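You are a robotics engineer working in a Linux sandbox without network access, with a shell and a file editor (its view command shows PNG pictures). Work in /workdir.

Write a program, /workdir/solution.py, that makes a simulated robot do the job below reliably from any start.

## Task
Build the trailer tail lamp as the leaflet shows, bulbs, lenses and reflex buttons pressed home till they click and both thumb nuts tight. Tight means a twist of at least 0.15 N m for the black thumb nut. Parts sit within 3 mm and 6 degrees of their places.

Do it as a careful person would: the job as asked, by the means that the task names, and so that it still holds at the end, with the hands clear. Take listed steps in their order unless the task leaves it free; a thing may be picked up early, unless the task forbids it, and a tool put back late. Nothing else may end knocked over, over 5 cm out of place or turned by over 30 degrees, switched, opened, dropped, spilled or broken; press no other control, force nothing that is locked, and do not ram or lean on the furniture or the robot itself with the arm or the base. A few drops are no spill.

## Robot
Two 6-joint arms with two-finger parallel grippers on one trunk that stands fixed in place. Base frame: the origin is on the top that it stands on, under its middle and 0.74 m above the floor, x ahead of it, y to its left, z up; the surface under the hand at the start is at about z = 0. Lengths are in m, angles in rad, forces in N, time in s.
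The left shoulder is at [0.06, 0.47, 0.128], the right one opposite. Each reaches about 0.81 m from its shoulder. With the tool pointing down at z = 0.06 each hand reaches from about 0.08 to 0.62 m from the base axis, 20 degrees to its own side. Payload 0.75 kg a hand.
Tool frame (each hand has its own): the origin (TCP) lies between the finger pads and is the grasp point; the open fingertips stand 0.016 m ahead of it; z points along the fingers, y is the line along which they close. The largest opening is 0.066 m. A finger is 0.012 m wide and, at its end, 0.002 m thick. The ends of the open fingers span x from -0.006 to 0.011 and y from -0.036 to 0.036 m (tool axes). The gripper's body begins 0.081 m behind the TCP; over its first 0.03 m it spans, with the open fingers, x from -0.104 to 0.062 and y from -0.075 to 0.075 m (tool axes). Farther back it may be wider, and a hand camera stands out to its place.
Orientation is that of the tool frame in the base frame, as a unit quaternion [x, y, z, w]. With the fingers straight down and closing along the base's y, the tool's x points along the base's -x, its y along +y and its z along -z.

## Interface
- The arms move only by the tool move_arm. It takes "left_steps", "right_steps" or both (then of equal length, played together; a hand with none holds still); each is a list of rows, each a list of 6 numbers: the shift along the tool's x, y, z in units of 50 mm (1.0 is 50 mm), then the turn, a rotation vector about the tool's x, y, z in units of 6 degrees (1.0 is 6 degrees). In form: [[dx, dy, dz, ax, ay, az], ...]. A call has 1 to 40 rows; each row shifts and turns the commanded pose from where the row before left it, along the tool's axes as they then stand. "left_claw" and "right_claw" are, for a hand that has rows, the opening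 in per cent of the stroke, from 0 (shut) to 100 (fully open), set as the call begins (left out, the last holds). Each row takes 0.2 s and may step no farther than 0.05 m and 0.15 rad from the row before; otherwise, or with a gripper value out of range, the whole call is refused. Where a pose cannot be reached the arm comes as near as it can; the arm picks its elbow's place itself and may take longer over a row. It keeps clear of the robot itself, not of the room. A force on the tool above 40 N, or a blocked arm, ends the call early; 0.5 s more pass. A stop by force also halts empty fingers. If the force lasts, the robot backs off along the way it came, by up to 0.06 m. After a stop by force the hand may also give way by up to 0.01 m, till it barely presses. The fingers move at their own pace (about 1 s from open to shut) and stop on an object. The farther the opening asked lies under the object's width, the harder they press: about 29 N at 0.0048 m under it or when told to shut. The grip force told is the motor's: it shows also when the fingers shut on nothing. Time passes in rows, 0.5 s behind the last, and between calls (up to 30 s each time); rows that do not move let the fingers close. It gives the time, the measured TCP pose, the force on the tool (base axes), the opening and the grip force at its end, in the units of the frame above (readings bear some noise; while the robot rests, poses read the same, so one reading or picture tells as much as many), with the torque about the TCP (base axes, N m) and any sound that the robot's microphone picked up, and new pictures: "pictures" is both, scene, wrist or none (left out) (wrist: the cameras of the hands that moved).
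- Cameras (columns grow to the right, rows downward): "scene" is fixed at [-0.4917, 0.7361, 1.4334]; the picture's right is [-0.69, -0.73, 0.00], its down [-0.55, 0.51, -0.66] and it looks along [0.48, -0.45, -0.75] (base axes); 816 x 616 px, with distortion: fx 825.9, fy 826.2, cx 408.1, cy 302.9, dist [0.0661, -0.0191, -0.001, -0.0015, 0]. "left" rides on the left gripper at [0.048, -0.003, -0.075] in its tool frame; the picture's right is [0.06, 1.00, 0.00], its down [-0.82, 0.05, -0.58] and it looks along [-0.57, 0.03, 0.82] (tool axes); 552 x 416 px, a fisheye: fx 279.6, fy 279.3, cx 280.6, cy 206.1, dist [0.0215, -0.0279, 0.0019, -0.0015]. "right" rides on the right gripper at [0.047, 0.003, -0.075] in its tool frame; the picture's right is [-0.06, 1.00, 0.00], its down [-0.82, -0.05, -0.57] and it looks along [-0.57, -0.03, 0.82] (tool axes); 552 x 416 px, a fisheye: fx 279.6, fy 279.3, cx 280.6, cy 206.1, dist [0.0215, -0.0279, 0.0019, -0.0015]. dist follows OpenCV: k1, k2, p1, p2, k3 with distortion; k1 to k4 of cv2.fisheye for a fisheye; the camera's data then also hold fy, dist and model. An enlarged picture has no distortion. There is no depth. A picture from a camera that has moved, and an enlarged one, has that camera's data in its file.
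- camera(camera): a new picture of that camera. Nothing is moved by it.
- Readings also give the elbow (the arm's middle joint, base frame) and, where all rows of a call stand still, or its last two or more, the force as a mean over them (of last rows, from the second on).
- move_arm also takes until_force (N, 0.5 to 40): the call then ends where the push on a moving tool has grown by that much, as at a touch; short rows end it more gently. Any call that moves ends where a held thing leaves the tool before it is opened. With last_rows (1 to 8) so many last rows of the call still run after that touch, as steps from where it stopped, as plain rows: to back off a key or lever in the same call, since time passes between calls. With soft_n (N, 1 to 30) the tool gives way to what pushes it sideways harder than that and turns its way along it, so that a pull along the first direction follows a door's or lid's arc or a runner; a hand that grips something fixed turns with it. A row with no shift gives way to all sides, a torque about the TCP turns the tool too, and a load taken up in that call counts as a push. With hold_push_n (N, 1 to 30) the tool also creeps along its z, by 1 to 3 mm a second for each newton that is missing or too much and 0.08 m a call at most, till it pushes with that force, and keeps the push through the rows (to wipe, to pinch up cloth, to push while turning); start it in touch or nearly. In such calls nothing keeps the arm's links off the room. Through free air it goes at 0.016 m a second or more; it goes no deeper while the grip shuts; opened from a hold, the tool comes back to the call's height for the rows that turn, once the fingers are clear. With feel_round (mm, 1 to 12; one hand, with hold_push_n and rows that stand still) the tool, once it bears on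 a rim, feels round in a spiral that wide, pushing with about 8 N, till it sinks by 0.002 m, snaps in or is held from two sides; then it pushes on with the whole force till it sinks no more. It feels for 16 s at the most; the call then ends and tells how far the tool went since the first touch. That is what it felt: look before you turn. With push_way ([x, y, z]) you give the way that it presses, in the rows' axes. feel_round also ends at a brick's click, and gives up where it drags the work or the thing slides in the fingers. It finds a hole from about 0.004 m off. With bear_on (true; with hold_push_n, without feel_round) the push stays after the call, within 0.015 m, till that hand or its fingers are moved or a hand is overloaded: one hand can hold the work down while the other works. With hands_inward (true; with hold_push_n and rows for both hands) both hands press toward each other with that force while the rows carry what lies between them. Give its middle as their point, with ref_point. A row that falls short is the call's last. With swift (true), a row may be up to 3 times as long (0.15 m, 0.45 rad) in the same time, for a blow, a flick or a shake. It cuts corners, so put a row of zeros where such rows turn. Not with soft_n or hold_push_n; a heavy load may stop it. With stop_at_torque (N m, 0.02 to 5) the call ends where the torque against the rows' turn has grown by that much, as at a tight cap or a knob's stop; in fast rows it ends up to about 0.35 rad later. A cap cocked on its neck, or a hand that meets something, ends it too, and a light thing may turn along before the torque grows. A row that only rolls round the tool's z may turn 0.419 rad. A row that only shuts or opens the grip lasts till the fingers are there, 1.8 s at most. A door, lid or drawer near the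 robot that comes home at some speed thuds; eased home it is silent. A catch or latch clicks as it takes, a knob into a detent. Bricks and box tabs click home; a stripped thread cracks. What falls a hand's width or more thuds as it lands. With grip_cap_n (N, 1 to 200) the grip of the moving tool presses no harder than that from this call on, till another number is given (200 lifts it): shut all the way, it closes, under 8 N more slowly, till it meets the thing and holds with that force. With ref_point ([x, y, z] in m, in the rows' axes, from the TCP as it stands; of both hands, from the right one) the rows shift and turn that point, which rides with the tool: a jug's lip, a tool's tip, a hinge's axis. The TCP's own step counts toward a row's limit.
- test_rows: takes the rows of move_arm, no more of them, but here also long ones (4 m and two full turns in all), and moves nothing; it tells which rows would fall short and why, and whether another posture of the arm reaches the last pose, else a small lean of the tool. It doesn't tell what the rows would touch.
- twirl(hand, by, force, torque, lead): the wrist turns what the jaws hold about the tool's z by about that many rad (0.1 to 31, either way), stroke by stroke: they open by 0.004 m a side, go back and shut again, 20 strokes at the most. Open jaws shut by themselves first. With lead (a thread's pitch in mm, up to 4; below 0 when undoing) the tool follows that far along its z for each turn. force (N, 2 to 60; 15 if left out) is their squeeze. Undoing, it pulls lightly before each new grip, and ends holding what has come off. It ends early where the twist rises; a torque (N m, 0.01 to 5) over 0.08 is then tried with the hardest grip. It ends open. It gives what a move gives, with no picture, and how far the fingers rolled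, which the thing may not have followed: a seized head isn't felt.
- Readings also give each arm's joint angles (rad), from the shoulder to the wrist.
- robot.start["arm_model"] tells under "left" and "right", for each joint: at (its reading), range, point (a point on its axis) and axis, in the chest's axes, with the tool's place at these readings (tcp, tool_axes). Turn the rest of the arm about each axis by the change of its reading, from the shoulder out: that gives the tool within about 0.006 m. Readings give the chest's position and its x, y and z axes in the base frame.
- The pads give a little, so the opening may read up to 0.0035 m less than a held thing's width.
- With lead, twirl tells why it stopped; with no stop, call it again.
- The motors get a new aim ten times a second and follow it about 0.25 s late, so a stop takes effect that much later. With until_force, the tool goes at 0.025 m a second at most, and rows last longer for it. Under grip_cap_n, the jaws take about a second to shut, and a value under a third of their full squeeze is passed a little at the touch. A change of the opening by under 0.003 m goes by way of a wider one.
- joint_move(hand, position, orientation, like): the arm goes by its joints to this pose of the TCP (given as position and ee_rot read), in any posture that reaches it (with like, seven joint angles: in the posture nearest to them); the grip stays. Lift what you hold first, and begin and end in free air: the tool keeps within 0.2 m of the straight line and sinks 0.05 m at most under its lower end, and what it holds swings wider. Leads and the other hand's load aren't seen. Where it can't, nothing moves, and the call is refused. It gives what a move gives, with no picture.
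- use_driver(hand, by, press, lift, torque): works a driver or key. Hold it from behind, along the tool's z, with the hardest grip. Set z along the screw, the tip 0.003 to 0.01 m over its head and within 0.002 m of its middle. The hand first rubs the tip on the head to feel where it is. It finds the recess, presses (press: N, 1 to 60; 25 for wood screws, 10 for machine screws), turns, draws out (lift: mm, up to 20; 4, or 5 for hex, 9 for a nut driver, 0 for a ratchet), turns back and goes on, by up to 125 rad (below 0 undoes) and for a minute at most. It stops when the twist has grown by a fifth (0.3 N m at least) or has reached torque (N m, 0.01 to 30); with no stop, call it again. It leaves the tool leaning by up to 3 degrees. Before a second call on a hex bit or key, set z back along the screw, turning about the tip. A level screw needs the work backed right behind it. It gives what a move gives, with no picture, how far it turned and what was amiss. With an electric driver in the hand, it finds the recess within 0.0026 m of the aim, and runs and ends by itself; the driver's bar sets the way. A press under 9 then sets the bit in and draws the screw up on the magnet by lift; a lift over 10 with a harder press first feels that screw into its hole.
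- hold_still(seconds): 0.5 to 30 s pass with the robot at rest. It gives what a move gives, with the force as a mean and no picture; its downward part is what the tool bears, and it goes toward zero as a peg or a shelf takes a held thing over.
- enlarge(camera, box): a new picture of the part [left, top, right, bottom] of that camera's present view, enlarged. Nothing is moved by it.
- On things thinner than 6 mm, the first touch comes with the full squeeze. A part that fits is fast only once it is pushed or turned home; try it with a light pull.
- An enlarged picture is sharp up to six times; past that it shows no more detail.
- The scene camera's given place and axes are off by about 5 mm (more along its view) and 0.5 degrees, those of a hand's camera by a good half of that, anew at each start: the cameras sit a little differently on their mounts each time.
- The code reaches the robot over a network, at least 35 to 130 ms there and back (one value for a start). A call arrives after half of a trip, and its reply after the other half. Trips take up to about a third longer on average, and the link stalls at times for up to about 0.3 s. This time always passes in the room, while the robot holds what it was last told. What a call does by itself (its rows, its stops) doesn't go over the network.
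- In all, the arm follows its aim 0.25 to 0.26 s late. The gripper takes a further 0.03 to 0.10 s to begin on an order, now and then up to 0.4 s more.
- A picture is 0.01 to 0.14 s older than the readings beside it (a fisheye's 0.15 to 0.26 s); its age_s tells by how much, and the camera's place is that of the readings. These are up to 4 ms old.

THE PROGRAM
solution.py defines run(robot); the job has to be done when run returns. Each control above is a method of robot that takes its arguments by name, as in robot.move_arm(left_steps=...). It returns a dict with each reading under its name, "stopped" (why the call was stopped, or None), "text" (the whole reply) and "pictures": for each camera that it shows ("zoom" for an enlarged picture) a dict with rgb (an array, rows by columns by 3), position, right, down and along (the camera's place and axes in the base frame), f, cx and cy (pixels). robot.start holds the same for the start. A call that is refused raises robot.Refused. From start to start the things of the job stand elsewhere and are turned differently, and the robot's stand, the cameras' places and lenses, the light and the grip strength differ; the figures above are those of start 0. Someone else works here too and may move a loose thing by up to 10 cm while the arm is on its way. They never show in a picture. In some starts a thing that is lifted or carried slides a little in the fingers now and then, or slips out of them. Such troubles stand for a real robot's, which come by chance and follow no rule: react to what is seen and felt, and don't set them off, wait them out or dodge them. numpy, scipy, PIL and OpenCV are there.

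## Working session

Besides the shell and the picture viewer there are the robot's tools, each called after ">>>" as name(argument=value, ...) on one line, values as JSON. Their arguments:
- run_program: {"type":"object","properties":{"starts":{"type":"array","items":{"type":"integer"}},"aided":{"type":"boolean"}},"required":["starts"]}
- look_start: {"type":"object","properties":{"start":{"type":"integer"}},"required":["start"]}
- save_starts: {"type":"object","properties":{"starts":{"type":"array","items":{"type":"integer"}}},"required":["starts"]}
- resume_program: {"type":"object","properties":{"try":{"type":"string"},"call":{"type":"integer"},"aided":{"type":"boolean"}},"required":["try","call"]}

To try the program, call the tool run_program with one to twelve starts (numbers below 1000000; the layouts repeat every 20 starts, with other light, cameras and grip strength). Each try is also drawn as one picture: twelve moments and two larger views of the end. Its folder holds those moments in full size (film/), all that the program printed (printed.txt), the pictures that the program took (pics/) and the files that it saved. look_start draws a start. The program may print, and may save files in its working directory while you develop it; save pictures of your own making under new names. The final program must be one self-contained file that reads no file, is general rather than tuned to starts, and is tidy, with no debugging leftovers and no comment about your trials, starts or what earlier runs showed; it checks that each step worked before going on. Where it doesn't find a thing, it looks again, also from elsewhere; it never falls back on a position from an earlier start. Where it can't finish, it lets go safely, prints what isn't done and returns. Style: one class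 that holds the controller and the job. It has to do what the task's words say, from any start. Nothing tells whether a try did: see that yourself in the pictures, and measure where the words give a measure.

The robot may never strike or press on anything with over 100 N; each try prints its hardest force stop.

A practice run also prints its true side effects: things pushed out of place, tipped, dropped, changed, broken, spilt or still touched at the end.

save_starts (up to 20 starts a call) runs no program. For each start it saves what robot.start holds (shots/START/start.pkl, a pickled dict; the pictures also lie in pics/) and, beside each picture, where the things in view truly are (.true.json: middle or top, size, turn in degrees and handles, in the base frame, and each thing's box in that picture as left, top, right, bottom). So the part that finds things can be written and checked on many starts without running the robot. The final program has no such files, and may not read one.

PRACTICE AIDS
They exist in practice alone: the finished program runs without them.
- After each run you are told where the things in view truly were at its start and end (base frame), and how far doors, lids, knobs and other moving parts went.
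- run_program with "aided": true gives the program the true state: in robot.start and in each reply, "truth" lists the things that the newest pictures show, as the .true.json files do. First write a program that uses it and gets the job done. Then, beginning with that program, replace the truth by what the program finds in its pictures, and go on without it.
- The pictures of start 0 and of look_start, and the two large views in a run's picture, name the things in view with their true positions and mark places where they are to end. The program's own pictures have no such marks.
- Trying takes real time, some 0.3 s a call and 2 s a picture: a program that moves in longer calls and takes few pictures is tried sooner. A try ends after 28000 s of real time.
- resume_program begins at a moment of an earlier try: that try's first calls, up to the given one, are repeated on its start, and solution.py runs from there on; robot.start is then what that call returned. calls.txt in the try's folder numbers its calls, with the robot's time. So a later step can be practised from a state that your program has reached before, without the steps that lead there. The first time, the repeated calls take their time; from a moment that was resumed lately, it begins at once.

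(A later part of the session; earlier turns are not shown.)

>>> run_program(starts=[1000,1004,1005,1007,1009,1011,1014,1017,1018,1019], aided=true)

```text
start 1000: the program ran to its end; ended at 4784 s after 3138 calls; force stops 0; side effects: none; picture: runs/037_start1000/film.png
truly, at the start (base frame, m): silver reflector bowl middle [0.381, 0.308, 0.019], turned -125.0 degrees; silver reflector bowl middle [0.521, -0.067, 0.019], turned 47.0 degrees; silver reflector bowl middle [0.553, 0.242, 0.015], turned 81.0 degrees; lamp bezel middle [0.275, -0.085, 0.023], turned -90.0 degrees; orange bulb middle [0.522, 0.122, 0.028], turned 124.0 degrees; amber lens middle [0.649, -0.346, 0.022], turned 99.0 degrees; red bulb middle [0.24, 0.153, 0.028], turned 104.0 degrees; red lens middle [0.371, -0.415, 0.031], turned 117.0 degrees; white bulb middle [0.274, 0.196, 0.028], turned -52.0 degrees; frosted white lens middle [0.386, -0.318, 0.031], turned 91.0 degrees; black thumb nut middle [0.537, -0.137, 0.017], turned -7.0 degrees; red reflex button middle [0.265, 0.083, 0.019], turned -86.0 degrees; black thumb nut middle [0.533, -0.308, 0.017], turned 116.0 degrees; red reflex button middle [0.304, 0.274, 0.019], turned -81.0 degrees; tail lamp housing middle [0.4, -0.085, 0.032], turned -90.0 degrees; tail lamp job board middle [0.375, -0.085, 0.011], turned -90.0 degrees
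truly, at the end (base frame, m): silver reflector bowl middle [0.424, -0.012, 0.043], turned -152.0 degrees; silver reflector bowl middle [0.425, -0.157, 0.043], turned 47.0 degrees; silver reflector bowl middle [0.425, -0.085, 0.043], turned -20.0 degrees; lamp bezel middle [0.275, -0.085, 0.023], turned -90.0 degrees; orange bulb middle [0.424, -0.013, 0.052], turned 115.0 degrees; amber lens middle [0.649, -0.346, 0.022], turned 99.0 degrees; red lens middle [0.371, -0.415, 0.031], turned 117.0 degrees; white bulb middle [0.424, -0.157, 0.052], turned -122.0 degrees; frosted white lens middle [0.386, -0.318, 0.031], turned 91.0 degrees; black thumb nut middle [0.537, -0.137, 0.017], turned -7.0 degrees; red reflex button middle [0.265, 0.083, 0.019], turned -86.0 degrees; black thumb nut middle [0.533, -0.308, 0.017], turned 116.0 degrees; red reflex button middle [0.304, 0.274, 0.019], turned -81.0 degrees
Trouble: the bulb has slipped out of the fingers.
Trouble: the bulb has slipped out of the fingers.
Trouble: no bulb can be taken.
Trouble: no bulb can be taken.
Trouble: no bulb can be taken.
Trouble: no bulb can be taken.
Trouble: no bulb can be taken.
The lamp is built.

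start 1004: the program ran to its end; ended at 555 s after 407 calls; force stops 0; side effects: none; picture: runs/037_start1004/film.png
truly, at the start (base frame, m): silver reflector bowl middle [0.489, 0.332, 0.019], turned -136.0 degrees; silver reflector bowl middle [0.206, 0.274, 0.019], turned -47.0 degrees; silver reflector bowl middle [0.459, 0.035, 0.019], turned 88.0 degrees; lamp bezel middle [0.225, -0.035, 0.023], turned -90.0 degrees; orange bulb middle [0.171, 0.12, 0.028], turned 72.0 degrees; amber lens middle [0.35, -0.378, 0.031], turned -85.0 degrees; red bulb middle [0.456, 0.137, 0.028], turned -153.0 degrees; red lens middle [0.618, -0.353, 0.022], turned 62.0 degrees; white bulb middle [0.433, 0.298, 0.028], turned -141.0 degrees; frosted white lens middle [0.39, -0.286, 0.031], turned -4.0 degrees; black thumb nut middle [0.217, -0.21, 0.017], turned 54.0 degrees; red reflex button middle [0.272, 0.335, 0.019], turned -78.0 degrees; black thumb nut middle [0.477, -0.149, 0.017], turned -118.0 degrees; red reflex button middle [0.365, 0.258, 0.019], turned -158.0 degrees; tail lamp housing middle [0.35, -0.035, 0.032], turned -90.0 degrees; tail lamp job board middle [0.325, -0.035, 0.011], turned -90.0 degrees
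truly, at the end (base frame, m): silver reflector bowl middle [0.375, 0.037, 0.043], turned 160.0 degrees; silver reflector bowl middle [0.374, -0.108, 0.043], turned -145.0 degrees; silver reflector bowl middle [0.374, -0.035, 0.043], turned 78.0 degrees; lamp bezel middle [0.225, -0.035, 0.023], turned -90.0 degrees; orange bulb middle [0.374, 0.037, 0.052], turned 65.0 degrees; amber lens middle [0.35, -0.378, 0.031], turned -85.0 degrees; red bulb middle [0.374, -0.035, 0.052], turned -175.0 degrees; red lens middle [0.618, -0.353, 0.022], turned 62.0 degrees; white bulb middle [0.101, -0.044, 0.01], turned 88.0 degrees; frosted white lens middle [0.39, -0.286, 0.031], turned -4.0 degrees; black thumb nut middle [0.217, -0.21, 0.017], turned 54.0 degrees; red reflex button middle [0.272, 0.335, 0.019], turned -78.0 degrees; black thumb nut middle [0.477, -0.149, 0.017], turned -118.0 degrees; red reflex button middle [0.365, 0.258, 0.019], turned -158.0 degrees; tail lamp job board middle [0.325, -0.035, 0.011], turned -90.0 degrees; tail lamp housing middle [0.35, -0.035, 0.032], turned -90.0 degrees
Trouble: the bowl has slipped out of the fingers.
Trouble: the bowl has slipped out of the fingers.
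Trouble: the bulb has slipped out of the fingers.
Trouble: the right hand does not get where it should.
Trouble: the right hand does not get where it should.
Trouble: the right hand does not get where it should.
Trouble: the right hand does not get where it should.
The lamp is built.

start 1005: the program ran to its end; ended at 1829 s after 1203 calls; force stops 0; side effects: none; picture: runs/037_start1005/film.png
truly, at the start (base frame, m): silver reflector bowl middle [0.346, 0.296, 0.019], turned -8.0 degrees; silver reflector bowl middle [0.151, 0.272, 0.019], turned -150.0 degrees; silver reflector bowl middle [0.43, 0.196, 0.019], turned -5.0 degrees; lamp bezel middle [0.175, 0.015, 0.023], turned -90.0 degrees; orange bulb middle [0.277, 0.253, 0.028], turned -72.0 degrees; amber lens middle [0.19, -0.215, 0.031], turned -177.0 degrees; red bulb middle [0.145, 0.212, 0.028], turned -95.0 degrees; red lens middle [0.264, -0.23, 0.031], turned 76.0 degrees; white bulb middle [0.365, 0.41, 0.028], turned -23.0 degrees; frosted white lens middle [0.234, -0.319, 0.031], turned -175.0 degrees; black thumb nut middle [0.098, -0.078, 0.009], turned 38.0 degrees; red reflex button middle [0.255, 0.371, 0.019], turned -26.0 degrees; black thumb nut middle [0.427, -0.102, 0.017], turned -179.0 degrees; red reflex button middle [0.423, 0.424, 0.01], turned -79.0 degrees; tail lamp housing middle [0.3, 0.015, 0.032], turned -90.0 degrees; tail lamp job board middle [0.275, 0.015, 0.011], turned -90.0 degrees
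truly, at the end (base frame, m): lamp bezel middle [0.325, 0.015, 0.039], turned 90.0 degrees; amber lens middle [0.325, 0.087, 0.055], turned 103.0 degrees; red lens middle [0.325, 0.015, 0.055], turned 93.0 degrees; frosted white lens middle [0.325, -0.057, 0.055], turned -123.0 degrees; black thumb nut middle [0.324, 0.136, 0.049], turned -110.0 degrees; black thumb nut middle [0.325, -0.106, 0.049], turned 142.0 degrees; red reflex button middle [0.261, -0.101, 0.028], turned -148.0 degrees
Trouble: the bowl has slipped out of the fingers.
Trouble: the bowl has slipped out of the fingers.
Trouble: the bulb is no longer where it was.
Trouble: the bulb has slipped out of the fingers.
Trouble: the lens has slipped out of the fingers.
Trouble: the bezel has slipped out of the fingers.
The lamp is built.

start 1007: the program ran to its end; ended at 1873 s after 1244 calls; force stops 0; side effects: none; picture: runs/037_start1007/film.png
truly, at the start (base frame, m): silver reflector bowl middle [0.336, 0.254, 0.019], turned 14.0 degrees; silver reflector bowl middle [0.266, 0.125, 0.019], turned -16.0 degrees; silver reflector bowl middle [0.55, 0.188, 0.016], turned 9.0 degrees; lamp bezel middle [0.275, -0.085, 0.023], turned -90.0 degrees; orange bulb middle [0.462, 0.25, 0.028], turned -165.0 degrees; amber lens middle [0.483, -0.458, 0.031], turned 177.0 degrees; red bulb middle [0.413, 0.307, 0.028], turned 108.0 degrees; red lens middle [0.356, -0.435, 0.031], turned 179.0 degrees; white bulb middle [0.411, 0.086, 0.028], turned -167.0 degrees; frosted white lens middle [0.262, -0.275, 0.031], turned 5.0 degrees; black thumb nut middle [0.507, -0.337, 0.017], turned -50.0 degrees; red reflex button middle [0.252, 0.199, 0.019], turned 87.0 degrees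; black thumb nut middle [0.202, -0.12, 0.012], turned -16.0 degrees; red reflex button middle [0.569, 0.265, 0.01], turned 165.0 degrees; tail lamp housing middle [0.4, -0.085, 0.032], turned -90.0 degrees; tail lamp job board middle [0.375, -0.085, 0.011], turned -90.0 degrees
truly, at the end (base frame, m): lamp bezel middle [0.424, -0.085, 0.039], turned 90.0 degrees; amber lens middle [0.424, -0.013, 0.055], turned -135.0 degrees; red lens middle [0.424, -0.085, 0.055], turned -163.0 degrees; frosted white lens middle [0.425, -0.157, 0.055], turned 47.0 degrees; black thumb nut middle [0.425, -0.206, 0.049], turned -63.0 degrees; red reflex button middle [0.361, -0.201, 0.028], turned 67.0 degrees; black thumb nut middle [0.424, 0.036, 0.049], turned 138.0 degrees; red reflex button middle [0.36, 0.031, 0.028], turned 151.0 degrees
Trouble: the bowl has slipped out of the fingers.
Trouble: the bowl has slipped out of the fingers.
Trouble: the lens has slipped out of the fingers.
Trouble: the lens has slipped out of the fingers.
Trouble: the bezel has slipped out of the fingers.
The lamp is built.

start 1009: the program ran to its end; ended at 1263 s after 894 calls; force stops 0; side effects: none; picture: runs/037_start1009/film.png
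truly, at the start (base frame, m): silver reflector bowl middle [0.315, 0.355, 0.019], turned 73.0 degrees; silver reflector bowl middle [0.213, 0.271, 0.019], turned 170.0 degrees; silver reflector bowl middle [0.417, 0.352, 0.019], turned -158.0 degrees; lamp bezel middle [0.225, 0.015, 0.023], turned -90.0 degrees; orange bulb middle [0.507, -0.072, 0.016], turned 54.0 degrees; amber lens middle [0.29, -0.338, 0.031], turned 152.0 degrees; red bulb middle [0.218, 0.382, 0.028], turned 83.0 degrees; red lens middle [0.397, -0.394, 0.029], turned 91.0 degrees; white bulb middle [0.3, 0.203, 0.028], turned -160.0 degrees; frosted white lens middle [0.463, 0.126, 0.031], turned 39.0 degrees; black thumb nut middle [0.397, -0.316, 0.017], turned 98.0 degrees; red reflex button middle [0.299, 0.432, 0.01], turned 168.0 degrees; black thumb nut middle [0.462, -0.147, 0.017], turned -116.0 degrees; red reflex button middle [0.51, 0.363, 0.01], turned -146.0 degrees; tail lamp housing middle [0.35, 0.015, 0.032], turned -90.0 degrees; tail lamp job board middle [0.325, 0.015, 0.011], turned -90.0 degrees
truly, at the end (base frame, m): silver reflector bowl middle [0.375, 0.087, 0.043], turned 34.0 degrees; silver reflector bowl middle [0.374, 0.015, 0.043], turned 65.0 degrees; silver reflector bowl middle [0.374, -0.057, 0.043], turned 1.0 degrees; lamp bezel middle [0.225, 0.015, 0.023], turned -90.0 degrees; orange bulb middle [0.374, 0.087, 0.052], turned 109.0 degrees; amber lens middle [0.504, -0.112, 0.03], turned 179.0 degrees; red bulb middle [0.374, 0.015, 0.052], turned -38.0 degrees; red lens middle [0.374, 0.015, 0.055], turned -158.0 degrees; white bulb middle [0.374, -0.057, 0.052], turned 161.0 degrees; frosted white lens middle [0.374, -0.057, 0.055], turned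 -14.0 degrees; black thumb nut middle [0.397, -0.316, 0.017], turned 98.0 degrees; red reflex button middle [0.299, 0.432, 0.01], turned 168.0 degrees; black thumb nut middle [0.462, -0.147, 0.017], turned -116.0 degrees; red reflex button middle [0.51, 0.363, 0.01], turned -146.0 degrees
Trouble: the bowl has slipped out of the fingers.
Trouble: the bowl has slipped out of the fingers.
Trouble: the bowl is no longer where it was.
Trouble: the bowl has slipped out of the fingers.
Trouble: the lens has slipped out of the fingers.
Trouble: the lens has slipped out of the fingers.
Trouble: the lens is no longer where it was.
Trouble: the lens is no longer where it was.
Trouble: the lens is no longer where it was.
Trouble: the lens is no longer where it was.
Trouble: the lens is no longer where it was.
Trouble: the lens is no longer where it was.
The lamp is built.

start 1011: the program ran to its end; ended at 5778 s after 3859 calls; force stops 0; side effects: none; picture: runs/037_start1011/film.png
truly, at the start (base frame, m): silver reflector bowl middle [0.546, 0.218, 0.017], turned -138.0 degrees; silver reflector bowl middle [0.244, 0.266, 0.019], turned -86.0 degrees; silver reflector bowl middle [0.241, 0.201, 0.019], turned 12.0 degrees; lamp bezel middle [0.275, -0.085, 0.023], turned -90.0 degrees; orange bulb middle [0.286, 0.088, 0.028], turned -66.0 degrees; amber lens middle [0.458, -0.518, 0.022], turned -95.0 degrees; red bulb middle [0.423, 0.298, 0.028], turned 17.0 degrees; red lens middle [0.25, -0.275, 0.031], turned 13.0 degrees; white bulb middle [0.213, -0.064, 0.028], turned -68.0 degrees; frosted white lens middle [0.52, -0.038, 0.031], turned -24.0 degrees; black thumb nut middle [0.307, -0.379, 0.017], turned 5.0 degrees; red reflex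 button middle [0.379, 0.327, 0.01], turned -85.0 degrees; black thumb nut middle [0.358, -0.266, 0.017], turned 135.0 degrees; red reflex button middle [0.429, 0.167, 0.019], turned 101.0 degrees; tail lamp housing middle [0.4, -0.085, 0.032], turned -90.0 degrees; tail lamp job board middle [0.375, -0.085, 0.011], turned -90.0 degrees
truly, at the end (base frame, m): silver reflector bowl middle [0.424, -0.157, 0.043], turned -155.0 degrees; silver reflector bowl middle [0.425, -0.084, 0.043], turned -146.0 degrees; silver reflector bowl middle [0.424, -0.013, 0.043], turned -11.0 degrees; lamp bezel middle [0.275, -0.085, 0.023], turned -90.0 degrees; orange bulb middle [0.424, -0.013, 0.052], turned -81.0 degrees; amber lens middle [0.458, -0.518, 0.022], turned -95.0 degrees; red bulb middle [0.424, -0.085, 0.052], turned -66.0 degrees; red lens middle [0.25, -0.275, 0.031], turned 13.0 degrees; white bulb middle [0.27, -0.076, 0.018], turned -67.0 degrees; frosted white lens middle [0.52, -0.038, 0.031], turned -24.0 degrees; black thumb nut middle [0.307, -0.379, 0.017], turned 5.0 degrees; red reflex button middle [0.379, 0.327, 0.01], turned -85.0 degrees; black thumb nut middle [0.358, -0.266, 0.017], turned 135.0 degrees; red reflex button middle [0.429, 0.167, 0.019], turned 101.0 degrees
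Trouble: the bowl has slipped out of the fingers.
Trouble: the bowl has slipped out of the fingers.
Trouble: the bowl has slipped out of the fingers.
Trouble: the bulb has slipped out of the fingers.
Trouble: no bulb can be taken.
Trouble: no bulb can be taken.
Trouble: no bulb can be taken.
Trouble: no bulb can be taken.
Trouble: no bulb can be taken.
The lamp is built.

start 1014: the program ran to its end; ended at 5462 s after 3436 calls; force stops 0; side effects: none; picture: runs/037_start1014/film.png
truly, at the start (base frame, m): silver reflector bowl middle [0.246, 0.162, 0.019], turned 163.0 degrees; silver reflector bowl middle [0.29, 0.23, 0.019], turned 152.0 degrees; silver reflector bowl middle [0.36, 0.142, 0.019], turned -53.0 degrees; lamp bezel middle [0.275, -0.035, 0.023], turned -90.0 degrees; orange bulb middle [0.569, 0.253, 0.01], turned -82.0 degrees; amber lens middle [0.348, -0.342, 0.031], turned -7.0 degrees; red bulb middle [0.463, 0.422, 0.019], turned -139.0 degrees; red lens middle [0.414, -0.449, 0.028], turned -69.0 degrees; white bulb middle [0.219, 0.047, 0.028], turned 3.0 degrees; frosted white lens middle [0.503, -0.379, 0.031], turned -32.0 degrees; black thumb nut middle [0.281, -0.201, 0.017], turned -177.0 degrees; red reflex button middle [0.467, 0.305, 0.019], turned 12.0 degrees; black thumb nut middle [0.554, -0.277, 0.012], turned -92.0 degrees; red reflex button middle [0.269, 0.335, 0.019], turned 55.0 degrees; tail lamp housing middle [0.4, -0.035, 0.032], turned -90.0 degrees; tail lamp job board middle [0.375, -0.035, 0.011], turned -90.0 degrees
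truly, at the end (base frame, m): lamp bezel middle [0.424, -0.036, 0.039], turned -90.0 degrees; amber lens middle [0.424, 0.037, 0.055], turned 75.0 degrees; red lens middle [0.424, -0.035, 0.055], turned 42.0 degrees; frosted white lens middle [0.424, -0.107, 0.055], turned 2.0 degrees; black thumb nut middle [0.424, -0.156, 0.049], turned 59.0 degrees; red reflex button middle [0.422, 0.083, 0.066], turned 1.0 degrees; black thumb nut middle [0.424, 0.086, 0.049], turned -64.0 degrees; red reflex button middle [0.36, 0.081, 0.028], turned 76.0 degrees; green grease pot middle [0.365, 0.905, 0.028], turned -90.0 degrees
Trouble: the bulb has slipped out of the fingers.
Trouble: the bezel has slipped out of the fingers.
Trouble: the bezel does not go in.
Trouble: the bezel has slipped out of the fingers.
Trouble: the button has slipped out of the fingers.
Trouble: no button can be taken.
Trouble: no button can be taken.
Trouble: no button can be taken.
Trouble: no button can be taken.
Trouble: no button can be taken.
The lamp is built.

start 1017: the program ran to its end; ended at 1536 s after 1015 calls; force stops 0; side effects: none; picture: runs/037_start1017/film.png
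truly, at the start (base frame, m): silver reflector bowl middle [0.345, 0.157, 0.019], turned 111.0 degrees; silver reflector bowl middle [0.43, -0.075, 0.019], turned 78.0 degrees; silver reflector bowl middle [0.463, 0.394, 0.01], turned -59.0 degrees; lamp bezel middle [0.175, -0.035, 0.023], turned -90.0 degrees; orange bulb middle [0.241, 0.352, 0.028], turned -168.0 degrees; amber lens middle [0.293, -0.481, 0.022], turned 141.0 degrees; red bulb middle [0.421, 0.244, 0.028], turned -32.0 degrees; red lens middle [0.357, -0.346, 0.031], turned -25.0 degrees; white bulb middle [0.309, 0.338, 0.028], turned -158.0 degrees; frosted white lens middle [0.208, -0.342, 0.031], turned 35.0 degrees; black thumb nut middle [0.521, -0.292, 0.008], turned 149.0 degrees; red reflex button middle [0.228, 0.216, 0.019], turned 166.0 degrees; black thumb nut middle [0.548, -0.392, 0.008], turned -130.0 degrees; red reflex button middle [0.117, 0.191, 0.019], turned -45.0 degrees; tail lamp housing middle [0.3, -0.035, 0.032], turned -90.0 degrees; tail lamp job board middle [0.275, -0.035, 0.011], turned -90.0 degrees
truly, at the end (base frame, m): lamp bezel middle [0.325, -0.034, 0.039], turned -90.0 degrees; amber lens middle [0.324, 0.038, 0.055], turned -51.0 degrees; red lens middle [0.324, -0.034, 0.055], turned 9.0 degrees; frosted white lens middle [0.325, -0.106, 0.055], turned 67.0 degrees; black thumb nut middle [0.324, 0.087, 0.049], turned 58.0 degrees; red reflex button middle [0.261, -0.151, 0.028], turned 146.0 degrees; black thumb nut middle [0.325, -0.155, 0.049], turned -127.0 degrees; red reflex button middle [0.26, 0.081, 0.028], turned -26.0 degrees
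Trouble: the bulb has slipped out of the fingers.
Trouble: the lens has slipped out of the fingers.
Trouble: the lens has slipped out of the fingers.
Trouble: the button has slipped out of the fingers.
The lamp is built.

start 1018: the program ran to its end; ended at 899 s after 619 calls; force stops 0; side effects: none; picture: runs/037_start1018/film.png
truly, at the start (base frame, m): silver reflector bowl middle [0.43, 0.355, 0.01], turned -33.0 degrees; silver reflector bowl middle [0.523, -0.066, 0.019], turned 2.0 degrees; silver reflector bowl middle [0.638, 0.165, 0.01], turned -1.0 degrees; lamp bezel middle [0.275, -0.085, 0.023], turned -90.0 degrees; orange bulb middle [0.49, 0.078, 0.028], turned 17.0 degrees; amber lens middle [0.335, -0.522, 0.022], turned 3.0 degrees; red bulb middle [0.483, 0.299, 0.028], turned 54.0 degrees; red lens middle [0.545, -0.497, 0.026], turned 152.0 degrees; white bulb middle [0.221, 0.132, 0.028], turned -126.0 degrees; frosted white lens middle [0.328, -0.333, 0.031], turned -87.0 degrees; black thumb nut middle [0.461, -0.265, 0.017], turned 161.0 degrees; red reflex button middle [0.3, 0.13, 0.019], turned 103.0 degrees; black thumb nut middle [0.529, -0.381, 0.017], turned -55.0 degrees; red reflex button middle [0.554, 0.3, 0.01], turned 163.0 degrees; tail lamp housing middle [0.4, -0.085, 0.032], turned -90.0 degrees; tail lamp job board middle [0.375, -0.085, 0.011], turned -90.0 degrees
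truly, at the end (base frame, m): silver reflector bowl middle [0.423, -0.012, 0.043], turned -66.0 degrees; silver reflector bowl middle [0.424, -0.156, 0.043], turned 4.0 degrees; silver reflector bowl middle [0.425, -0.084, 0.043], turned -54.0 degrees; lamp bezel middle [0.275, -0.085, 0.023], turned -90.0 degrees; orange bulb middle [0.424, -0.013, 0.052], turned 12.0 degrees; amber lens middle [0.424, -0.013, 0.055], turned 102.0 degrees; red bulb middle [0.424, -0.085, 0.052], turned -31.0 degrees; red lens middle [0.424, -0.085, 0.055], turned -124.0 degrees; white bulb middle [0.424, -0.157, 0.052], turned -169.0 degrees; frosted white lens middle [0.189, -0.533, 0.025], turned 19.0 degrees; black thumb nut middle [0.461, -0.265, 0.017], turned 161.0 degrees; red reflex button middle [0.3, 0.13, 0.019], turned 103.0 degrees; black thumb nut middle [0.529, -0.381, 0.017], turned -55.0 degrees; red reflex button middle [0.554, 0.3, 0.01], turned 163.0 degrees
Trouble: the lens has slipped out of the fingers.
Trouble: the lens is no longer where it was.
Trouble: the lens is no longer where it was.
Trouble: the lens is no longer where it was.
Trouble: the lens is no longer where it was.
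Trouble: the lens is no longer where it was.
The lamp is built.

start 1019: the program ran to its end; ended at 4568 s after 2753 calls; force stops 0; side effects: none; picture: runs/037_start1019/film.png
truly, at the start (base frame, m): silver reflector bowl middle [0.5, 0.219, 0.016], turned 153.0 degrees; silver reflector bowl middle [0.445, 0.066, 0.019], turned 173.0 degrees; silver reflector bowl middle [0.443, 0.364, 0.019], turned 25.0 degrees; lamp bezel middle [0.225, -0.035, 0.023], turned -90.0 degrees; orange bulb middle [0.308, 0.158, 0.028], turned -34.0 degrees; amber lens middle [0.27, -0.312, 0.031], turned 58.0 degrees; red bulb middle [0.245, 0.356, 0.028], turned -24.0 degrees; red lens middle [0.382, -0.45, 0.027], turned -164.0 degrees; white bulb middle [0.432, 0.26, 0.028], turned 24.0 degrees; frosted white lens middle [0.455, -0.074, 0.031], turned 4.0 degrees; black thumb nut middle [0.567, -0.374, 0.008], turned -41.0 degrees; red reflex button middle [0.318, 0.364, 0.019], turned 142.0 degrees; black thumb nut middle [0.468, -0.012, 0.017], turned 82.0 degrees; red reflex button middle [0.146, -0.014, 0.01], turned -175.0 degrees; tail lamp housing middle [0.35, -0.035, 0.032], turned -90.0 degrees; tail lamp job board middle [0.325, -0.035, 0.011], turned -90.0 degrees
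truly, at the end (base frame, m): lamp bezel middle [0.374, -0.034, 0.039], turned 90.0 degrees; amber lens middle [0.374, 0.038, 0.055], turned 158.0 degrees; red lens middle [0.374, -0.034, 0.055], turned -52.0 degrees; frosted white lens middle [0.374, -0.106, 0.055], turned 7.0 degrees; black thumb nut middle [0.375, -0.155, 0.049], turned -67.0 degrees; red reflex button middle [0.309, 0.081, 0.028], turned 121.0 degrees; black thumb nut middle [0.373, 0.087, 0.049], turned 11.0 degrees; red reflex button middle [0.102, 0.024, 0.01], turned -61.0 degrees
Trouble: the bowl has slipped out of the fingers.
Trouble: the bulb has slipped out of the fingers.
Trouble: the bulb has slipped out of the fingers.
Trouble: the bezel has slipped out of the fingers.
Trouble: the nut has slipped out of the fingers.
Trouble: the button has slipped out of the fingers.
Trouble: no button can be taken.
Trouble: no button can be taken.
Trouble: no button can be taken.
Trouble: no button can be taken.
The lamp is built.
```

```bash
cd /workdir/runs; for s in 1000 1004 1009 1011; do echo "=== $s"; grep -n -E "DROPPED|TROUBLE|stock|GIVEN|NO PLAN|inspect.*REJ|SHORT|STOPPED" 037_start$s/trace.txt | cut -c1-260 | tail -32; done
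```

```text
=== 1000
288:2828   inspect left [35.9 631.1 19.5] -> bulb/red [41.0 645.0 21.5] t4 0.05 REJECTED
289:2834   inspect left [168.7 632.4 19.8] -> bulb/red [178.4 645.4 22.0] t20 0.04 REJECTED
290:2842   inspect right [34.6 -144.6 29.1] -> bulb/red [42.8 -144.0 41.5] t140 0.05 REJECTED
291:2842 stock 22 views;  ; missing [('bulb', 'red')] TRUTH ora[24.0 72.0 52.0] t0 red[-377.0 63.0 10.0] t90 whi[24.0 -72.0 52.0] t0
292:2918   inspect right [-18.2 -8.0 27.3] -> bulb/red [-31.5 -6.2 41.9] t136 0.12 REJECTED
293:2926   inspect left [-40.4 116.5 27.0] -> bulb/red [-38.9 121.3 32.6] t157 0.14 REJECTED
294:2934   inspect right [-9.9 -3.2 27.4] -> bulb/red [6.9 -0.2 47.1] t49 0.24 REJECTED
295:2940   inspect right [-19.7 14.6 33.3] -> bulb/red [-29.0 0.1 39.1] t151 0.12 REJECTED
296:2946   inspect right [-110.2 17.8 38.0] -> bulb/red [-121.2 8.7 34.5] t36 0.07 REJECTED
297:2952   inspect right [-179.1 13.5 31.4] -> bulb/red [-179.6 27.2 17.7] t163 0.06 REJECTED
298:2958   inspect right [45.2 -383.8 24.0] -> bulb/red [47.4 -389.2 9.0] t90 0.05 REJECTED
299:2964   inspect right [150.7 -24.0 11.3] -> bulb/red [169.4 -36.7 19.4] t31 0.18 REJECTED
300:2970   inspect right [-179.1 -7.5 31.2] -> bulb/red [-179.6 -20.6 17.1] t159 0.07 REJECTED
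301:2976   inspect right [-154.8 -383.7 19.7] -> bulb/red [-147.0 -387.2 14.7] t152 0.05 REJECTED
302:2976 stock 22 views;  ; missing [('bulb', 'red')] TRUTH ora[24.0 72.0 52.0] t0 red[-377.0 63.0 10.0] t90 whi[24.0 -72.0 52.0] t0
303:3054   inspect left [-40.1 116.9 23.2] -> bulb/red [-38.2 122.8 35.8] t157 0.15 REJECTED
304:3062   inspect right [-40.1 -116.9 23.5] -> bulb/red [-41.4 -121.7 34.8] t157 0.14 REJECTED
305:3068   inspect right [-24.6 14.4 36.4] -> bulb/red [-15.7 2.7 35.1] t112 0.11 REJECTED
306:3076   inspect left [-42.4 116.5 27.6] -> bulb/red [-38.9 121.0 32.3] t158 0.15 REJECTED
307:3082   inspect left [110.7 387.3 15.0] -> bulb/red [95.3 387.7 19.7] t150 0.06 REJECTED
308:3088   inspect left [-42.4 388.3 10.2] -> bulb/red [-30.4 391.2 12.5] t102 0.06 REJECTED
309:3096   inspect right [112.7 -388.0 17.1] -> bulb/red [124.8 -386.4 19.0] t150 0.07 REJECTED
310:3102   inspect right [67.8 -388.8 17.1] -> bulb/red [73.8 -387.1 15.9] t152 0.06 REJECTED
311:3108   inspect right [-96.4 -33.4 30.1] -> bulb/red [-103.2 -39.1 32.7] t31 0.07 REJECTED
312:3114   inspect right [-183.8 12.2 23.8] -> bulb/red [-179.4 27.7 16.4] t15 0.06 REJECTED
313:3120   inspect right [-174.2 -14.0 20.2] -> bulb/red [-177.9 -26.3 22.6] t162 0.07 REJECTED
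314:3128   inspect left [28.1 630.8 19.4] -> bulb/red [38.6 644.9 19.8] t3 0.04 REJECTED
315:3128 stock 22 views;  ; missing [('bulb', 'red')] TRUTH ora[24.0 72.0 52.0] t0 red[-377.0 63.0 10.0] t90 whi[24.0 -72.0 52.0] t0
316:3136   TROUBLE RuntimeError('no bulb can be taken')
317:3136 GIVEN UP
318:3136 GIVEN UP
319:3138 GIVEN UP
=== 1004
1:81 stock 24 views; bezel/None [-125.1 -0.0 21.9] t0 0.65, lens/white [40.5 -250.6 29.2] t1 0.75, lens/orange [0.5 -343.1 29.7] t0 0.76, lens/red [265.2 -318.7 25.6] t2 0.79, button/red [-78.3 370.7 18.5] t3 0.71, button/red [15.0 293.2 18.9] t26 0.71, nut/bl
10:102   DROPPED bowl/None [132.4 262.9 148.4]
11:102   TROUBLE RuntimeError('the bowl has slipped out of the fingers')
13:119 stock 5 views; bowl/None [139.6 331.5 20.2] t1 0.57 ; missing [] TRUTH sil[139.0 332.0 19.0] t0 sil[-144.0 309.0 19.0] t0 sil[109.0 70.0 19.0] t0
43:206   DROPPED bowl/None [-165.0 210.3 143.7]
44:206   TROUBLE RuntimeError('the bowl has slipped out of the fingers')
46:226 stock 6 views; bowl/None [-151.0 260.9 18.2] t2 0.55 ; missing [] TRUTH sil[25.0 72.0 43.0] t0 sil[-151.0 260.0 19.0] t0 sil[24.0 0.0 43.0] t0
97:377   DROPPED bulb/white [-219.7 -44.2 148.0]
98:377   TROUBLE RuntimeError('the bulb has slipped out of the fingers')
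101:403 stock 6 views; bulb/white [-249.0 -9.2 10.6] t90 0.84 ; missing [] TRUTH ora[24.0 72.0 52.0] t0 red[24.0 0.0 52.0] t0 whi[-249.0 -9.0 10.0] t90
102:406   TROUBLE RuntimeError('the right hand does not get where it should')
104:406   TROUBLE RuntimeError('the right hand does not get where it should')
106:406   TROUBLE RuntimeError('the right hand does not get where it should')
108:406   TROUBLE RuntimeError('the right hand does not get where it should')
109:406 GIVEN UP
110:406 GIVEN UP
111:407 GIVEN UP
=== 1009
38:212 stock 6 views; bowl/None [-74.9 164.5 18.2] t3 0.54 ; missing [] TRUTH sil[25.0 72.0 43.0] t0 sil[-75.0 164.0 19.0] t0 sil[66.0 171.0 19.0] t0
50:252   inspect left [-11.5 320.8 34.2] -> bowl/None [-9.1 332.9 23.6] t152 0.19 REJECTED
51:252   TROUBLE RuntimeError('the bowl is no longer where it was')
53:270 stock 6 views; bowl/None [64.4 172.5 22.4] t2 0.54 ; missing [] TRUTH sil[25.0 72.0 43.0] t0 sil[24.0 0.0 43.0] t0 sil[66.0 171.0 19.0] t0
60:289   DROPPED bowl/None [20.0 -64.6 149.6]
61:289   TROUBLE RuntimeError('the bowl has slipped out of the fingers')
63:309 stock 6 views; bowl/None [111.8 8.4 17.1] t179 0.67 ; missing [] TRUTH sil[25.0 72.0 43.0] t0 sil[24.0 0.0 43.0] t0 sil[110.0 8.0 19.0] t180
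154:581   DROPPED lens/red [46.8 -38.0 150.0]
155:581   TROUBLE RuntimeError('the lens has slipped out of the fingers')
157:601 stock 6 views; lens/red [152.6 -63.1 27.7] t150 0.59 ; missing [] TRUTH amb[-60.0 -353.0 31.0] t0 red[151.0 -63.0 28.0] t153 fro[113.0 111.0 31.0] t0
177:658   DROPPED lens/orange [22.1 -22.5 148.6]
178:658   TROUBLE RuntimeError('the lens has slipped out of the fingers')
180:678 stock 6 views; lens/orange [153.8 -126.3 30.8] t95 0.58 ; missing [] TRUTH amb[154.0 -127.0 30.0] t97 red[151.0 -63.0 28.0] t153 fro[24.0 -72.0 55.0] t0
184:691   TROUBLE RuntimeError('the lens is no longer where it was')
186:711 stock 6 views; lens/red [151.8 -63.3 29.3] t150 0.56 ; missing [] TRUTH amb[154.0 -127.0 30.0] t97 red[151.0 -63.0 28.0] t153 fro[24.0 -72.0 55.0] t0
217:808   inspect right [153.8 -126.3 30.8] -> lens/orange [153.7 -125.3 30.6] t96 0.47 REJECTED
218:808   TROUBLE RuntimeError('the lens is no longer where it was')
220:823 stock 5 views; lens/orange [153.6 -126.8 31.7] t97 0.66 ; missing [] TRUTH amb[154.0 -127.0 30.0] t97 red[24.0 0.0 55.0] t0 fro[24.0 -72.0 55.0] t0
221:829   inspect right [153.6 -126.8 31.7] -> lens/orange [153.2 -126.0 31.8] t98 0.53 REJECTED
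222:829   TROUBLE RuntimeError('the lens is no longer where it was')
224:844 stock 5 views; lens/orange [153.5 -127.2 32.0] t96 0.64 ; missing [] TRUTH amb[154.0 -127.0 30.0] t97 red[24.0 0.0 55.0] t0 fro[24.0 -72.0 55.0] t0
225:850   inspect right [153.5 -127.2 32.0] -> lens/orange [153.2 -125.9 32.1] t98 0.54 REJECTED
226:850   TROUBLE RuntimeError('the lens is no longer where it was')
228:865 stock 5 views; lens/orange [153.8 -127.0 31.7] t97 0.66 ; missing [] TRUTH amb[154.0 -127.0 30.0] t97 red[24.0 0.0 55.0] t0 fro[24.0 -72.0 55.0] t0
229:871   inspect right [153.8 -127.0 31.7] -> lens/orange [153.3 -124.7 31.6] t96 0.38 REJECTED
230:871   TROUBLE RuntimeError('the lens is no longer where it was')
232:886 stock 5 views; lens/orange [153.7 -127.1 31.8] t96 0.66 ; missing [] TRUTH amb[154.0 -127.0 30.0] t97 red[24.0 0.0 55.0] t0 fro[24.0 -72.0 55.0] t0
233:892   inspect right [153.7 -127.1 31.8] -> lens/orange [153.2 -126.0 32.1] t98 0.53 REJECTED
234:892   TROUBLE RuntimeError('the lens is no longer where it was')
235:892 GIVEN UP
236:892 GIVEN UP
237:894 GIVEN UP
=== 1011
347:3549   inspect left [33.8 631.0 19.5] -> bulb/white [21.5 642.3 6.7] t67 0.11 REJECTED
348:3555   inspect left [161.5 631.8 19.6] -> bulb/white [172.0 644.9 22.7] t35 0.11 REJECTED
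349:3561   inspect left [122.0 632.6 18.7] -> bulb/white [120.0 644.9 23.1] t14 0.09 REJECTED
350:3561 stock 22 views;  ; missing [('bulb', 'white')] TRUTH ora[24.0 72.0 52.0] t0 red[24.0 0.0 52.0] t0 whi[-130.0 9.0 18.0] t90
351:3637   inspect left [-52.7 130.6 20.2] -> bulb/white [-44.5 118.9 32.2] t153 0.17 REJECTED
352:3645   inspect right [-22.6 -75.4 47.6] -> bulb/white [-29.6 -76.6 39.5] t32 0.22 REJECTED
353:3651   inspect right [-22.0 -68.8 43.2] -> bulb/white [-31.0 -74.6 39.6] t141 0.24 REJECTED
354:3659   inspect left [-37.2 124.4 45.5] -> bulb/white [-43.0 118.6 31.5] t157 0.16 REJECTED
355:3667   inspect right [-95.8 38.8 27.6] -> bulb/white [-111.3 47.6 38.5] t24 0.08 REJECTED
356:3673   inspect right [-179.9 -19.1 29.0] -> bulb/white [-172.0 -25.1 17.2] t154 0.07 REJECTED
357:3679   inspect right [-180.5 18.4 25.3] -> bulb/white [-179.3 15.7 16.7] t127 0.06 REJECTED
358:3687   inspect left [199.5 633.4 19.9] -> bulb/white [192.5 647.5 7.0] t89 0.12 REJECTED
359:3695   inspect right [-98.3 -384.9 17.5] -> bulb/white [-96.3 -385.0 20.9] t154 0.05 REJECTED
360:3703   inspect left [42.8 632.4 19.7] -> bulb/white [50.0 644.5 21.9] t48 0.11 REJECTED
361:3711   inspect right [135.0 -12.3 29.6] -> bulb/white [140.2 -1.9 24.3] t77 0.04 REJECTED
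362:3711 stock 22 views;  ; missing [('bulb', 'white')] TRUTH ora[24.0 72.0 52.0] t0 red[24.0 0.0 52.0] t0 whi[-130.0 9.0 18.0] t90
363:3789   inspect left [-52.7 130.2 17.7] -> bulb/white [-45.6 118.9 33.6] t153 0.17 REJECTED
364:3795   inspect left [-40.3 116.9 23.9] -> bulb/white [-38.7 122.8 36.5] t34 0.23 REJECTED
365:3803   inspect right [-26.3 -75.8 41.2] -> bulb/white [-31.5 -76.7 40.1] t135 0.22 REJECTED
366:3809   inspect right [-40.4 -117.3 27.3] -> bulb/white [-40.7 -122.4 36.2] t35 0.25 REJECTED
367:3815   inspect right [68.1 -387.7 18.0] -> bulb/white [73.9 -387.1 16.3] t29 0.07 REJECTED
368:3821   inspect right [125.5 -381.9 11.1] -> bulb/white [124.3 -384.8 22.2] t151 0.06 REJECTED
369:3827   inspect right [-174.1 -14.4 20.9] -> bulb/white [-177.9 -26.2 22.5] t161 0.07 REJECTED
370:3833   inspect right [-183.8 13.0 22.9] -> bulb/white [-180.8 26.7 16.8] t16 0.07 REJECTED
371:3839   inspect right [38.9 -388.8 17.0] -> bulb/white [52.9 -387.4 14.9] t151 0.05 REJECTED
372:3845   inspect right [-22.9 -388.8 15.2] -> bulb/white [-22.2 -385.5 19.9] t149 0.07 REJECTED
373:3851   inspect right [172.0 65.4 35.7] -> bulb/white [185.0 60.0 67.9] t146 0.54 REJECTED
374:3851 stock 22 views;  ; missing [('bulb', 'white')] TRUTH ora[24.0 72.0 52.0] t0 red[24.0 0.0 52.0] t0 whi[-130.0 9.0 18.0] t90
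375:3857   TROUBLE RuntimeError('no bulb can be taken')
376:3857 GIVEN UP
377:3857 GIVEN UP
378:3859 GIVEN UP
```

```bash
cd /workdir/runs; for s in 1014 1018 1019; do echo "=== $s"; grep -n -E "DROPPED|TROUBLE|stock|GIVEN|NO PLAN|SHORT|STOPPED" 037_start$s/trace.txt | cut -c1-240 | tail -22; done
```

```text
=== 1014
395:1742 stock 22 views;  ; missing [('button', 'red')] TRUTH red[22.0 118.0 66.0] t0 red[-40.0 116.0 28.0] t0
408:1888 stock 22 views;  ; missing [('button', 'red')] TRUTH red[22.0 118.0 66.0] t0 red[-40.0 116.0 28.0] t0
409:1888   TROUBLE RuntimeError('no button can be taken')
415:1984 stock 22 views;  ; missing [('button', 'red')] TRUTH red[22.0 118.0 66.0] t0 red[-40.0 116.0 28.0] t0
428:2134 stock 22 views;  ; missing [('button', 'red')] TRUTH red[22.0 118.0 66.0] t0 red[-40.0 116.0 28.0] t0
441:2280 stock 22 views;  ; missing [('button', 'red')] TRUTH red[22.0 118.0 66.0] t0 red[-40.0 116.0 28.0] t0
442:2280   TROUBLE RuntimeError('no button can be taken')
448:2376 stock 22 views;  ; missing [('button', 'red')] TRUTH red[22.0 118.0 66.0] t0 red[-40.0 116.0 28.0] t0
461:2522 stock 22 views;  ; missing [('button', 'red')] TRUTH red[22.0 118.0 66.0] t0 red[-40.0 116.0 28.0] t0
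474:2664 stock 22 views;  ; missing [('button', 'red')] TRUTH red[22.0 118.0 66.0] t0 red[-40.0 116.0 28.0] t0
475:2664   TROUBLE RuntimeError('no button can be taken')
481:2764 stock 22 views;  ; missing [('button', 'red')] TRUTH red[22.0 118.0 66.0] t0 red[-40.0 116.0 28.0] t0
494:2910 stock 22 views;  ; missing [('button', 'red')] TRUTH red[22.0 118.0 66.0] t0 red[-40.0 116.0 28.0] t0
507:3054 stock 22 views;  ; missing [('button', 'red')] TRUTH red[22.0 118.0 66.0] t0 red[-40.0 116.0 28.0] t0
508:3054   TROUBLE RuntimeError('no button can be taken')
514:3150 stock 22 views;  ; missing [('button', 'red')] TRUTH red[22.0 118.0 66.0] t0 red[-40.0 116.0 28.0] t0
526:3288 stock 22 views;  ; missing [('button', 'red')] TRUTH red[22.0 118.0 66.0] t0 red[-40.0 116.0 28.0] t0
539:3434 stock 22 views;  ; missing [('button', 'red')] TRUTH red[22.0 118.0 66.0] t0 red[-40.0 116.0 28.0] t0
540:3434   TROUBLE RuntimeError('no button can be taken')
541:3434 GIVEN UP
542:3434 GIVEN UP
543:3436 GIVEN UP
=== 1018
1:80 stock 24 views; bezel/None [-125.2 0.2 22.1] t0 0.65, lens/white [-71.7 -247.8 29.0] t0 0.79, lens/red [145.5 -412.9 25.5] t12 0.77, lens/orange [-65.1 -437.1 21.9] t1 0.77, button/red [-99.9 215.1 18.4] t1 0.72, nut/black [61.5 -180.1
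100:372   DROPPED lens/white [33.7 -65.2 149.1]
101:372   TROUBLE RuntimeError('the lens has slipped out of the fingers')
104:398 stock 6 views;  ; missing [('lens', 'white')] TRUTH amb[-65.0 -437.0 22.0] t0 red[145.0 -412.0 26.0] t11 fro[-211.0 -448.0 25.0] t95
105:468 stock 22 views; lens/white [-211.2 -448.0 27.2] t97 0.86 ; missing [] TRUTH amb[-65.0 -437.0 22.0] t0 red[145.0 -412.0 26.0] t11 fro[-211.0 -448.0 25.0] t95
132:545   TROUBLE RuntimeError('the lens is no longer where it was')
134:557 stock 4 views; lens/white [-211.5 -447.9 26.4] t95 0.76 ; missing [] TRUTH amb[24.0 72.0 55.0] t0 red[24.0 0.0 55.0] t0 fro[-211.0 -448.0 25.0] t95
136:563   TROUBLE RuntimeError('the lens is no longer where it was')
138:575 stock 4 views; lens/white [-211.5 -447.9 26.7] t95 0.77 ; missing [] TRUTH amb[24.0 72.0 55.0] t0 red[24.0 0.0 55.0] t0 fro[-211.0 -448.0 25.0] t95
140:581   TROUBLE RuntimeError('the lens is no longer where it was')
142:593 stock 4 views; lens/white [-211.5 -448.1 26.3] t94 0.67 ; missing [] TRUTH amb[24.0 72.0 55.0] t0 red[24.0 0.0 55.0] t0 fro[-211.0 -448.0 25.0] t95
144:599   TROUBLE RuntimeError('the lens is no longer where it was')
146:611 stock 4 views; lens/white [-211.5 -447.9 26.7] t95 0.77 ; missing [] TRUTH amb[24.0 72.0 55.0] t0 red[24.0 0.0 55.0] t0 fro[-211.0 -448.0 25.0] t95
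148:617   TROUBLE RuntimeError('the lens is no longer where it was')
149:617 GIVEN UP
150:617 GIVEN UP
151:619 GIVEN UP
=== 1019
347:1107   DROPPED button/red [-130.4 -0.2 129.7]
348:1107   TROUBLE RuntimeError('the button has slipped out of the fingers')
354:1155 stock 6 views;  ; missing [('button', 'red')] TRUTH red[-41.0 116.0 28.0] t0 red[-248.0 59.0 10.0] t180
359:1253 stock 22 views;  ; missing [('button', 'red')] TRUTH red[-41.0 116.0 28.0] t0 red[-248.0 59.0 10.0] t180
372:1403 stock 22 views;  ; missing [('button', 'red')] TRUTH red[-41.0 116.0 28.0] t0 red[-248.0 59.0 10.0] t180
385:1553 stock 22 views;  ; missing [('button', 'red')] TRUTH red[-41.0 116.0 28.0] t0 red[-248.0 59.0 10.0] t180
386:1553   TROUBLE RuntimeError('no button can be taken')
392:1651 stock 22 views;  ; missing [('button', 'red')] TRUTH red[-41.0 116.0 28.0] t0 red[-248.0 59.0 10.0] t180
405:1801 stock 22 views;  ; missing [('button', 'red')] TRUTH red[-41.0 116.0 28.0] t0 red[-248.0 59.0 10.0] t180
418:1953 stock 22 views;  ; missing [('button', 'red')] TRUTH red[-41.0 116.0 28.0] t0 red[-248.0 59.0 10.0] t180
419:1953   TROUBLE RuntimeError('no button can be taken')
425:2049 stock 22 views;  ; missing [('button', 'red')] TRUTH red[-41.0 116.0 28.0] t0 red[-248.0 59.0 10.0] t180
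438:2199 stock 22 views;  ; missing [('button', 'red')] TRUTH red[-41.0 116.0 28.0] t0 red[-248.0 59.0 10.0] t180
451:2349 stock 22 views;  ; missing [('button', 'red')] TRUTH red[-41.0 116.0 28.0] t0 red[-248.0 59.0 10.0] t180
452:2349   TROUBLE RuntimeError('no button can be taken')
458:2447 stock 22 views;  ; missing [('button', 'red')] TRUTH red[-41.0 116.0 28.0] t0 red[-248.0 59.0 10.0] t180
471:2597 stock 22 views;  ; missing [('button', 'red')] TRUTH red[-41.0 116.0 28.0] t0 red[-248.0 59.0 10.0] t180
484:2751 stock 22 views;  ; missing [('button', 'red')] TRUTH red[-41.0 116.0 28.0] t0 red[-248.0 59.0 10.0] t180
485:2751   TROUBLE RuntimeError('no button can be taken')
486:2751 GIVEN UP
487:2751 GIVEN UP
488:2753 GIVEN UP
```

```bash
cd /workdir/runs; sed -n 90,111p 037_start1004/trace.txt | cut -c1-220; tail -12 037_start1004/calls.txt | cut -c1-220; cat ../dev/rp.py ../dev/ld.py; grep -h -E "DROPPED" 037_start*/trace.txt | wc -l; grep -h -E "TROUBLE" 037_start*/trace.txt | sed 's/^[0-9]* *//' | sort | uniq -c | sort -rn
```

```text
356 == advance ('bulb', 'white') t=476 real 679
364   inspect left [83.0 333.2 28.2] -> bulb/white [83.5 333.5 28.7] t0 0.94 
364   plan bulb/white white left 5.8 lean 5 roll 5 str 0.411 -> spot [-220.0 -44.0 -0.0] t0 lean 5 roll 3 str 0.546
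367   lower 47:(-0.2 -0.0 47.7 F4) 37:(-0.2 -0.3 37.8 F3)
369   last look [-0.4 -0.2 -0.2] 0.97
372   lower 22:(0.4 -0.5 24.1 F3) 9:(-0.3 -0.1 11.1 F3) 0:(-0.9 0.3 1.0 F3)
374   picked, opening 0.0173
377   DROPPED bulb/white [-219.7 -44.2 148.0]
377   TROUBLE RuntimeError('the bulb has slipped out of the fingers')
377 == advance ('bulb', 'white') t=509 real 714
403   inspect right [-239.0 -10.0 11.9] -> bulb/white [-249.0 -9.2 10.6] t90 0.84 
403 stock 6 views; bulb/white [-249.0 -9.2 10.6] t90 0.84 ; missing [] TRUTH ora[24.0 72.0 52.0] t0 red[24.0 0.0 52.0] t0 whi[-249.0 -9.0 10.0] t90
406   TROUBLE RuntimeError('the right hand does not get where it should')
406 == advance ('bulb', 'white') t=554 real 769
406   TROUBLE RuntimeError('the right hand does not get where it should')
406 == advance ('bulb', 'white') t=554 real 769
406   TROUBLE RuntimeError('the right hand does not get where it should')
406 == advance ('bulb', 'white') t=554 real 769
406   TROUBLE RuntimeError('the right hand does not get where it should')
406 GIVEN UP
406 GIVEN UP
407 GIVEN UP
396 538.7 s hold_still
397 538.8 s camera
398 543.5 s move_arm
399 544.6 s hold_still
400 544.7 s enlarge
401 548.2 s move_arm
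402 549.3 s hold_still
403 549.4 s enlarge
404 553.1 s move_arm
405 554.2 s hold_still
406 554.3 s enlarge
407 555.4 s joint_move
"replays a run offline from a checkpoint with the run's own program"
import sys; sys.path.insert(0,'/workdir/dev')
from harness import *
import importlib.util,tracer
from types import SimpleNamespace as Record
def replay(run,n,stop,patch=None):
    spec=importlib.util.spec_from_file_location('sol',f'/workdir/runs/{run}/solution.py'); m=importlib.util.module_from_spec(spec); spec.loader.exec_module(m)
    T=tracer.traced(m.LampBuilder); tracer.LOG[0]=sys.stdout
    if patch: T=patch(T)
    R=Replay(f'/workdir/runs/{run}',stop); b=T(R); b.n0=0; b.t0=time.time(); b.checkpoint=lambda:None
    if n:
        model,d=pickle.load(open(f'/workdir/runs/{run}/ck{n}.pkl','rb')); b.__dict__.update(d); [setattr(a.lens,'arm',a) for a in b.arms]
        while len(R.calls)<n: pickle.load(R.f); R.calls.append('x')
        b.get_bearings=lambda:None
    try: b.run()
    except Done: pass
    return b
"loads a checkpoint offline"
import sys; sys.path.insert(0,'/workdir/dev')
from harness import *
from lamp import *
def load(run,n,cls=LampBuilder):
    model,d=pickle.load(open(f'/workdir/runs/{run}/ck{n}.pkl','rb'))
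    b=cls(Record(start=pickle.load(open(f'/workdir/runs/{run}/start.pkl','rb'))))
    b.__dict__.update(d); [(setattr(a.lens,'arm',a),a.__dict__.setdefault('mishaps',[])) for a in b.arms]
    return b
38
     13 TROUBLE RuntimeError('the bowl has slipped out of the fingers')
     11 TROUBLE RuntimeError('the lens is no longer where it was')
     10 TROUBLE RuntimeError('no bulb can be taken')
      9 TROUBLE RuntimeError('the bulb has slipped out of the fingers')
      9 TROUBLE RuntimeError('no button can be taken')
      8 TROUBLE RuntimeError('the lens has slipped out of the fingers')
      5 TROUBLE RuntimeError('the bezel has slipped out of the fingers')
      4 TROUBLE RuntimeError('the right hand does not get where it should')
      3 TROUBLE RuntimeError('the button has slipped out of the fingers')
      1 TROUBLE RuntimeError('the nut has slipped out of the fingers')
      1 TROUBLE RuntimeError('the bulb is no longer where it was')
      1 TROUBLE RuntimeError('the bowl is no longer where it was')
      1 TROUBLE RuntimeError('the bezel does not go in')
```

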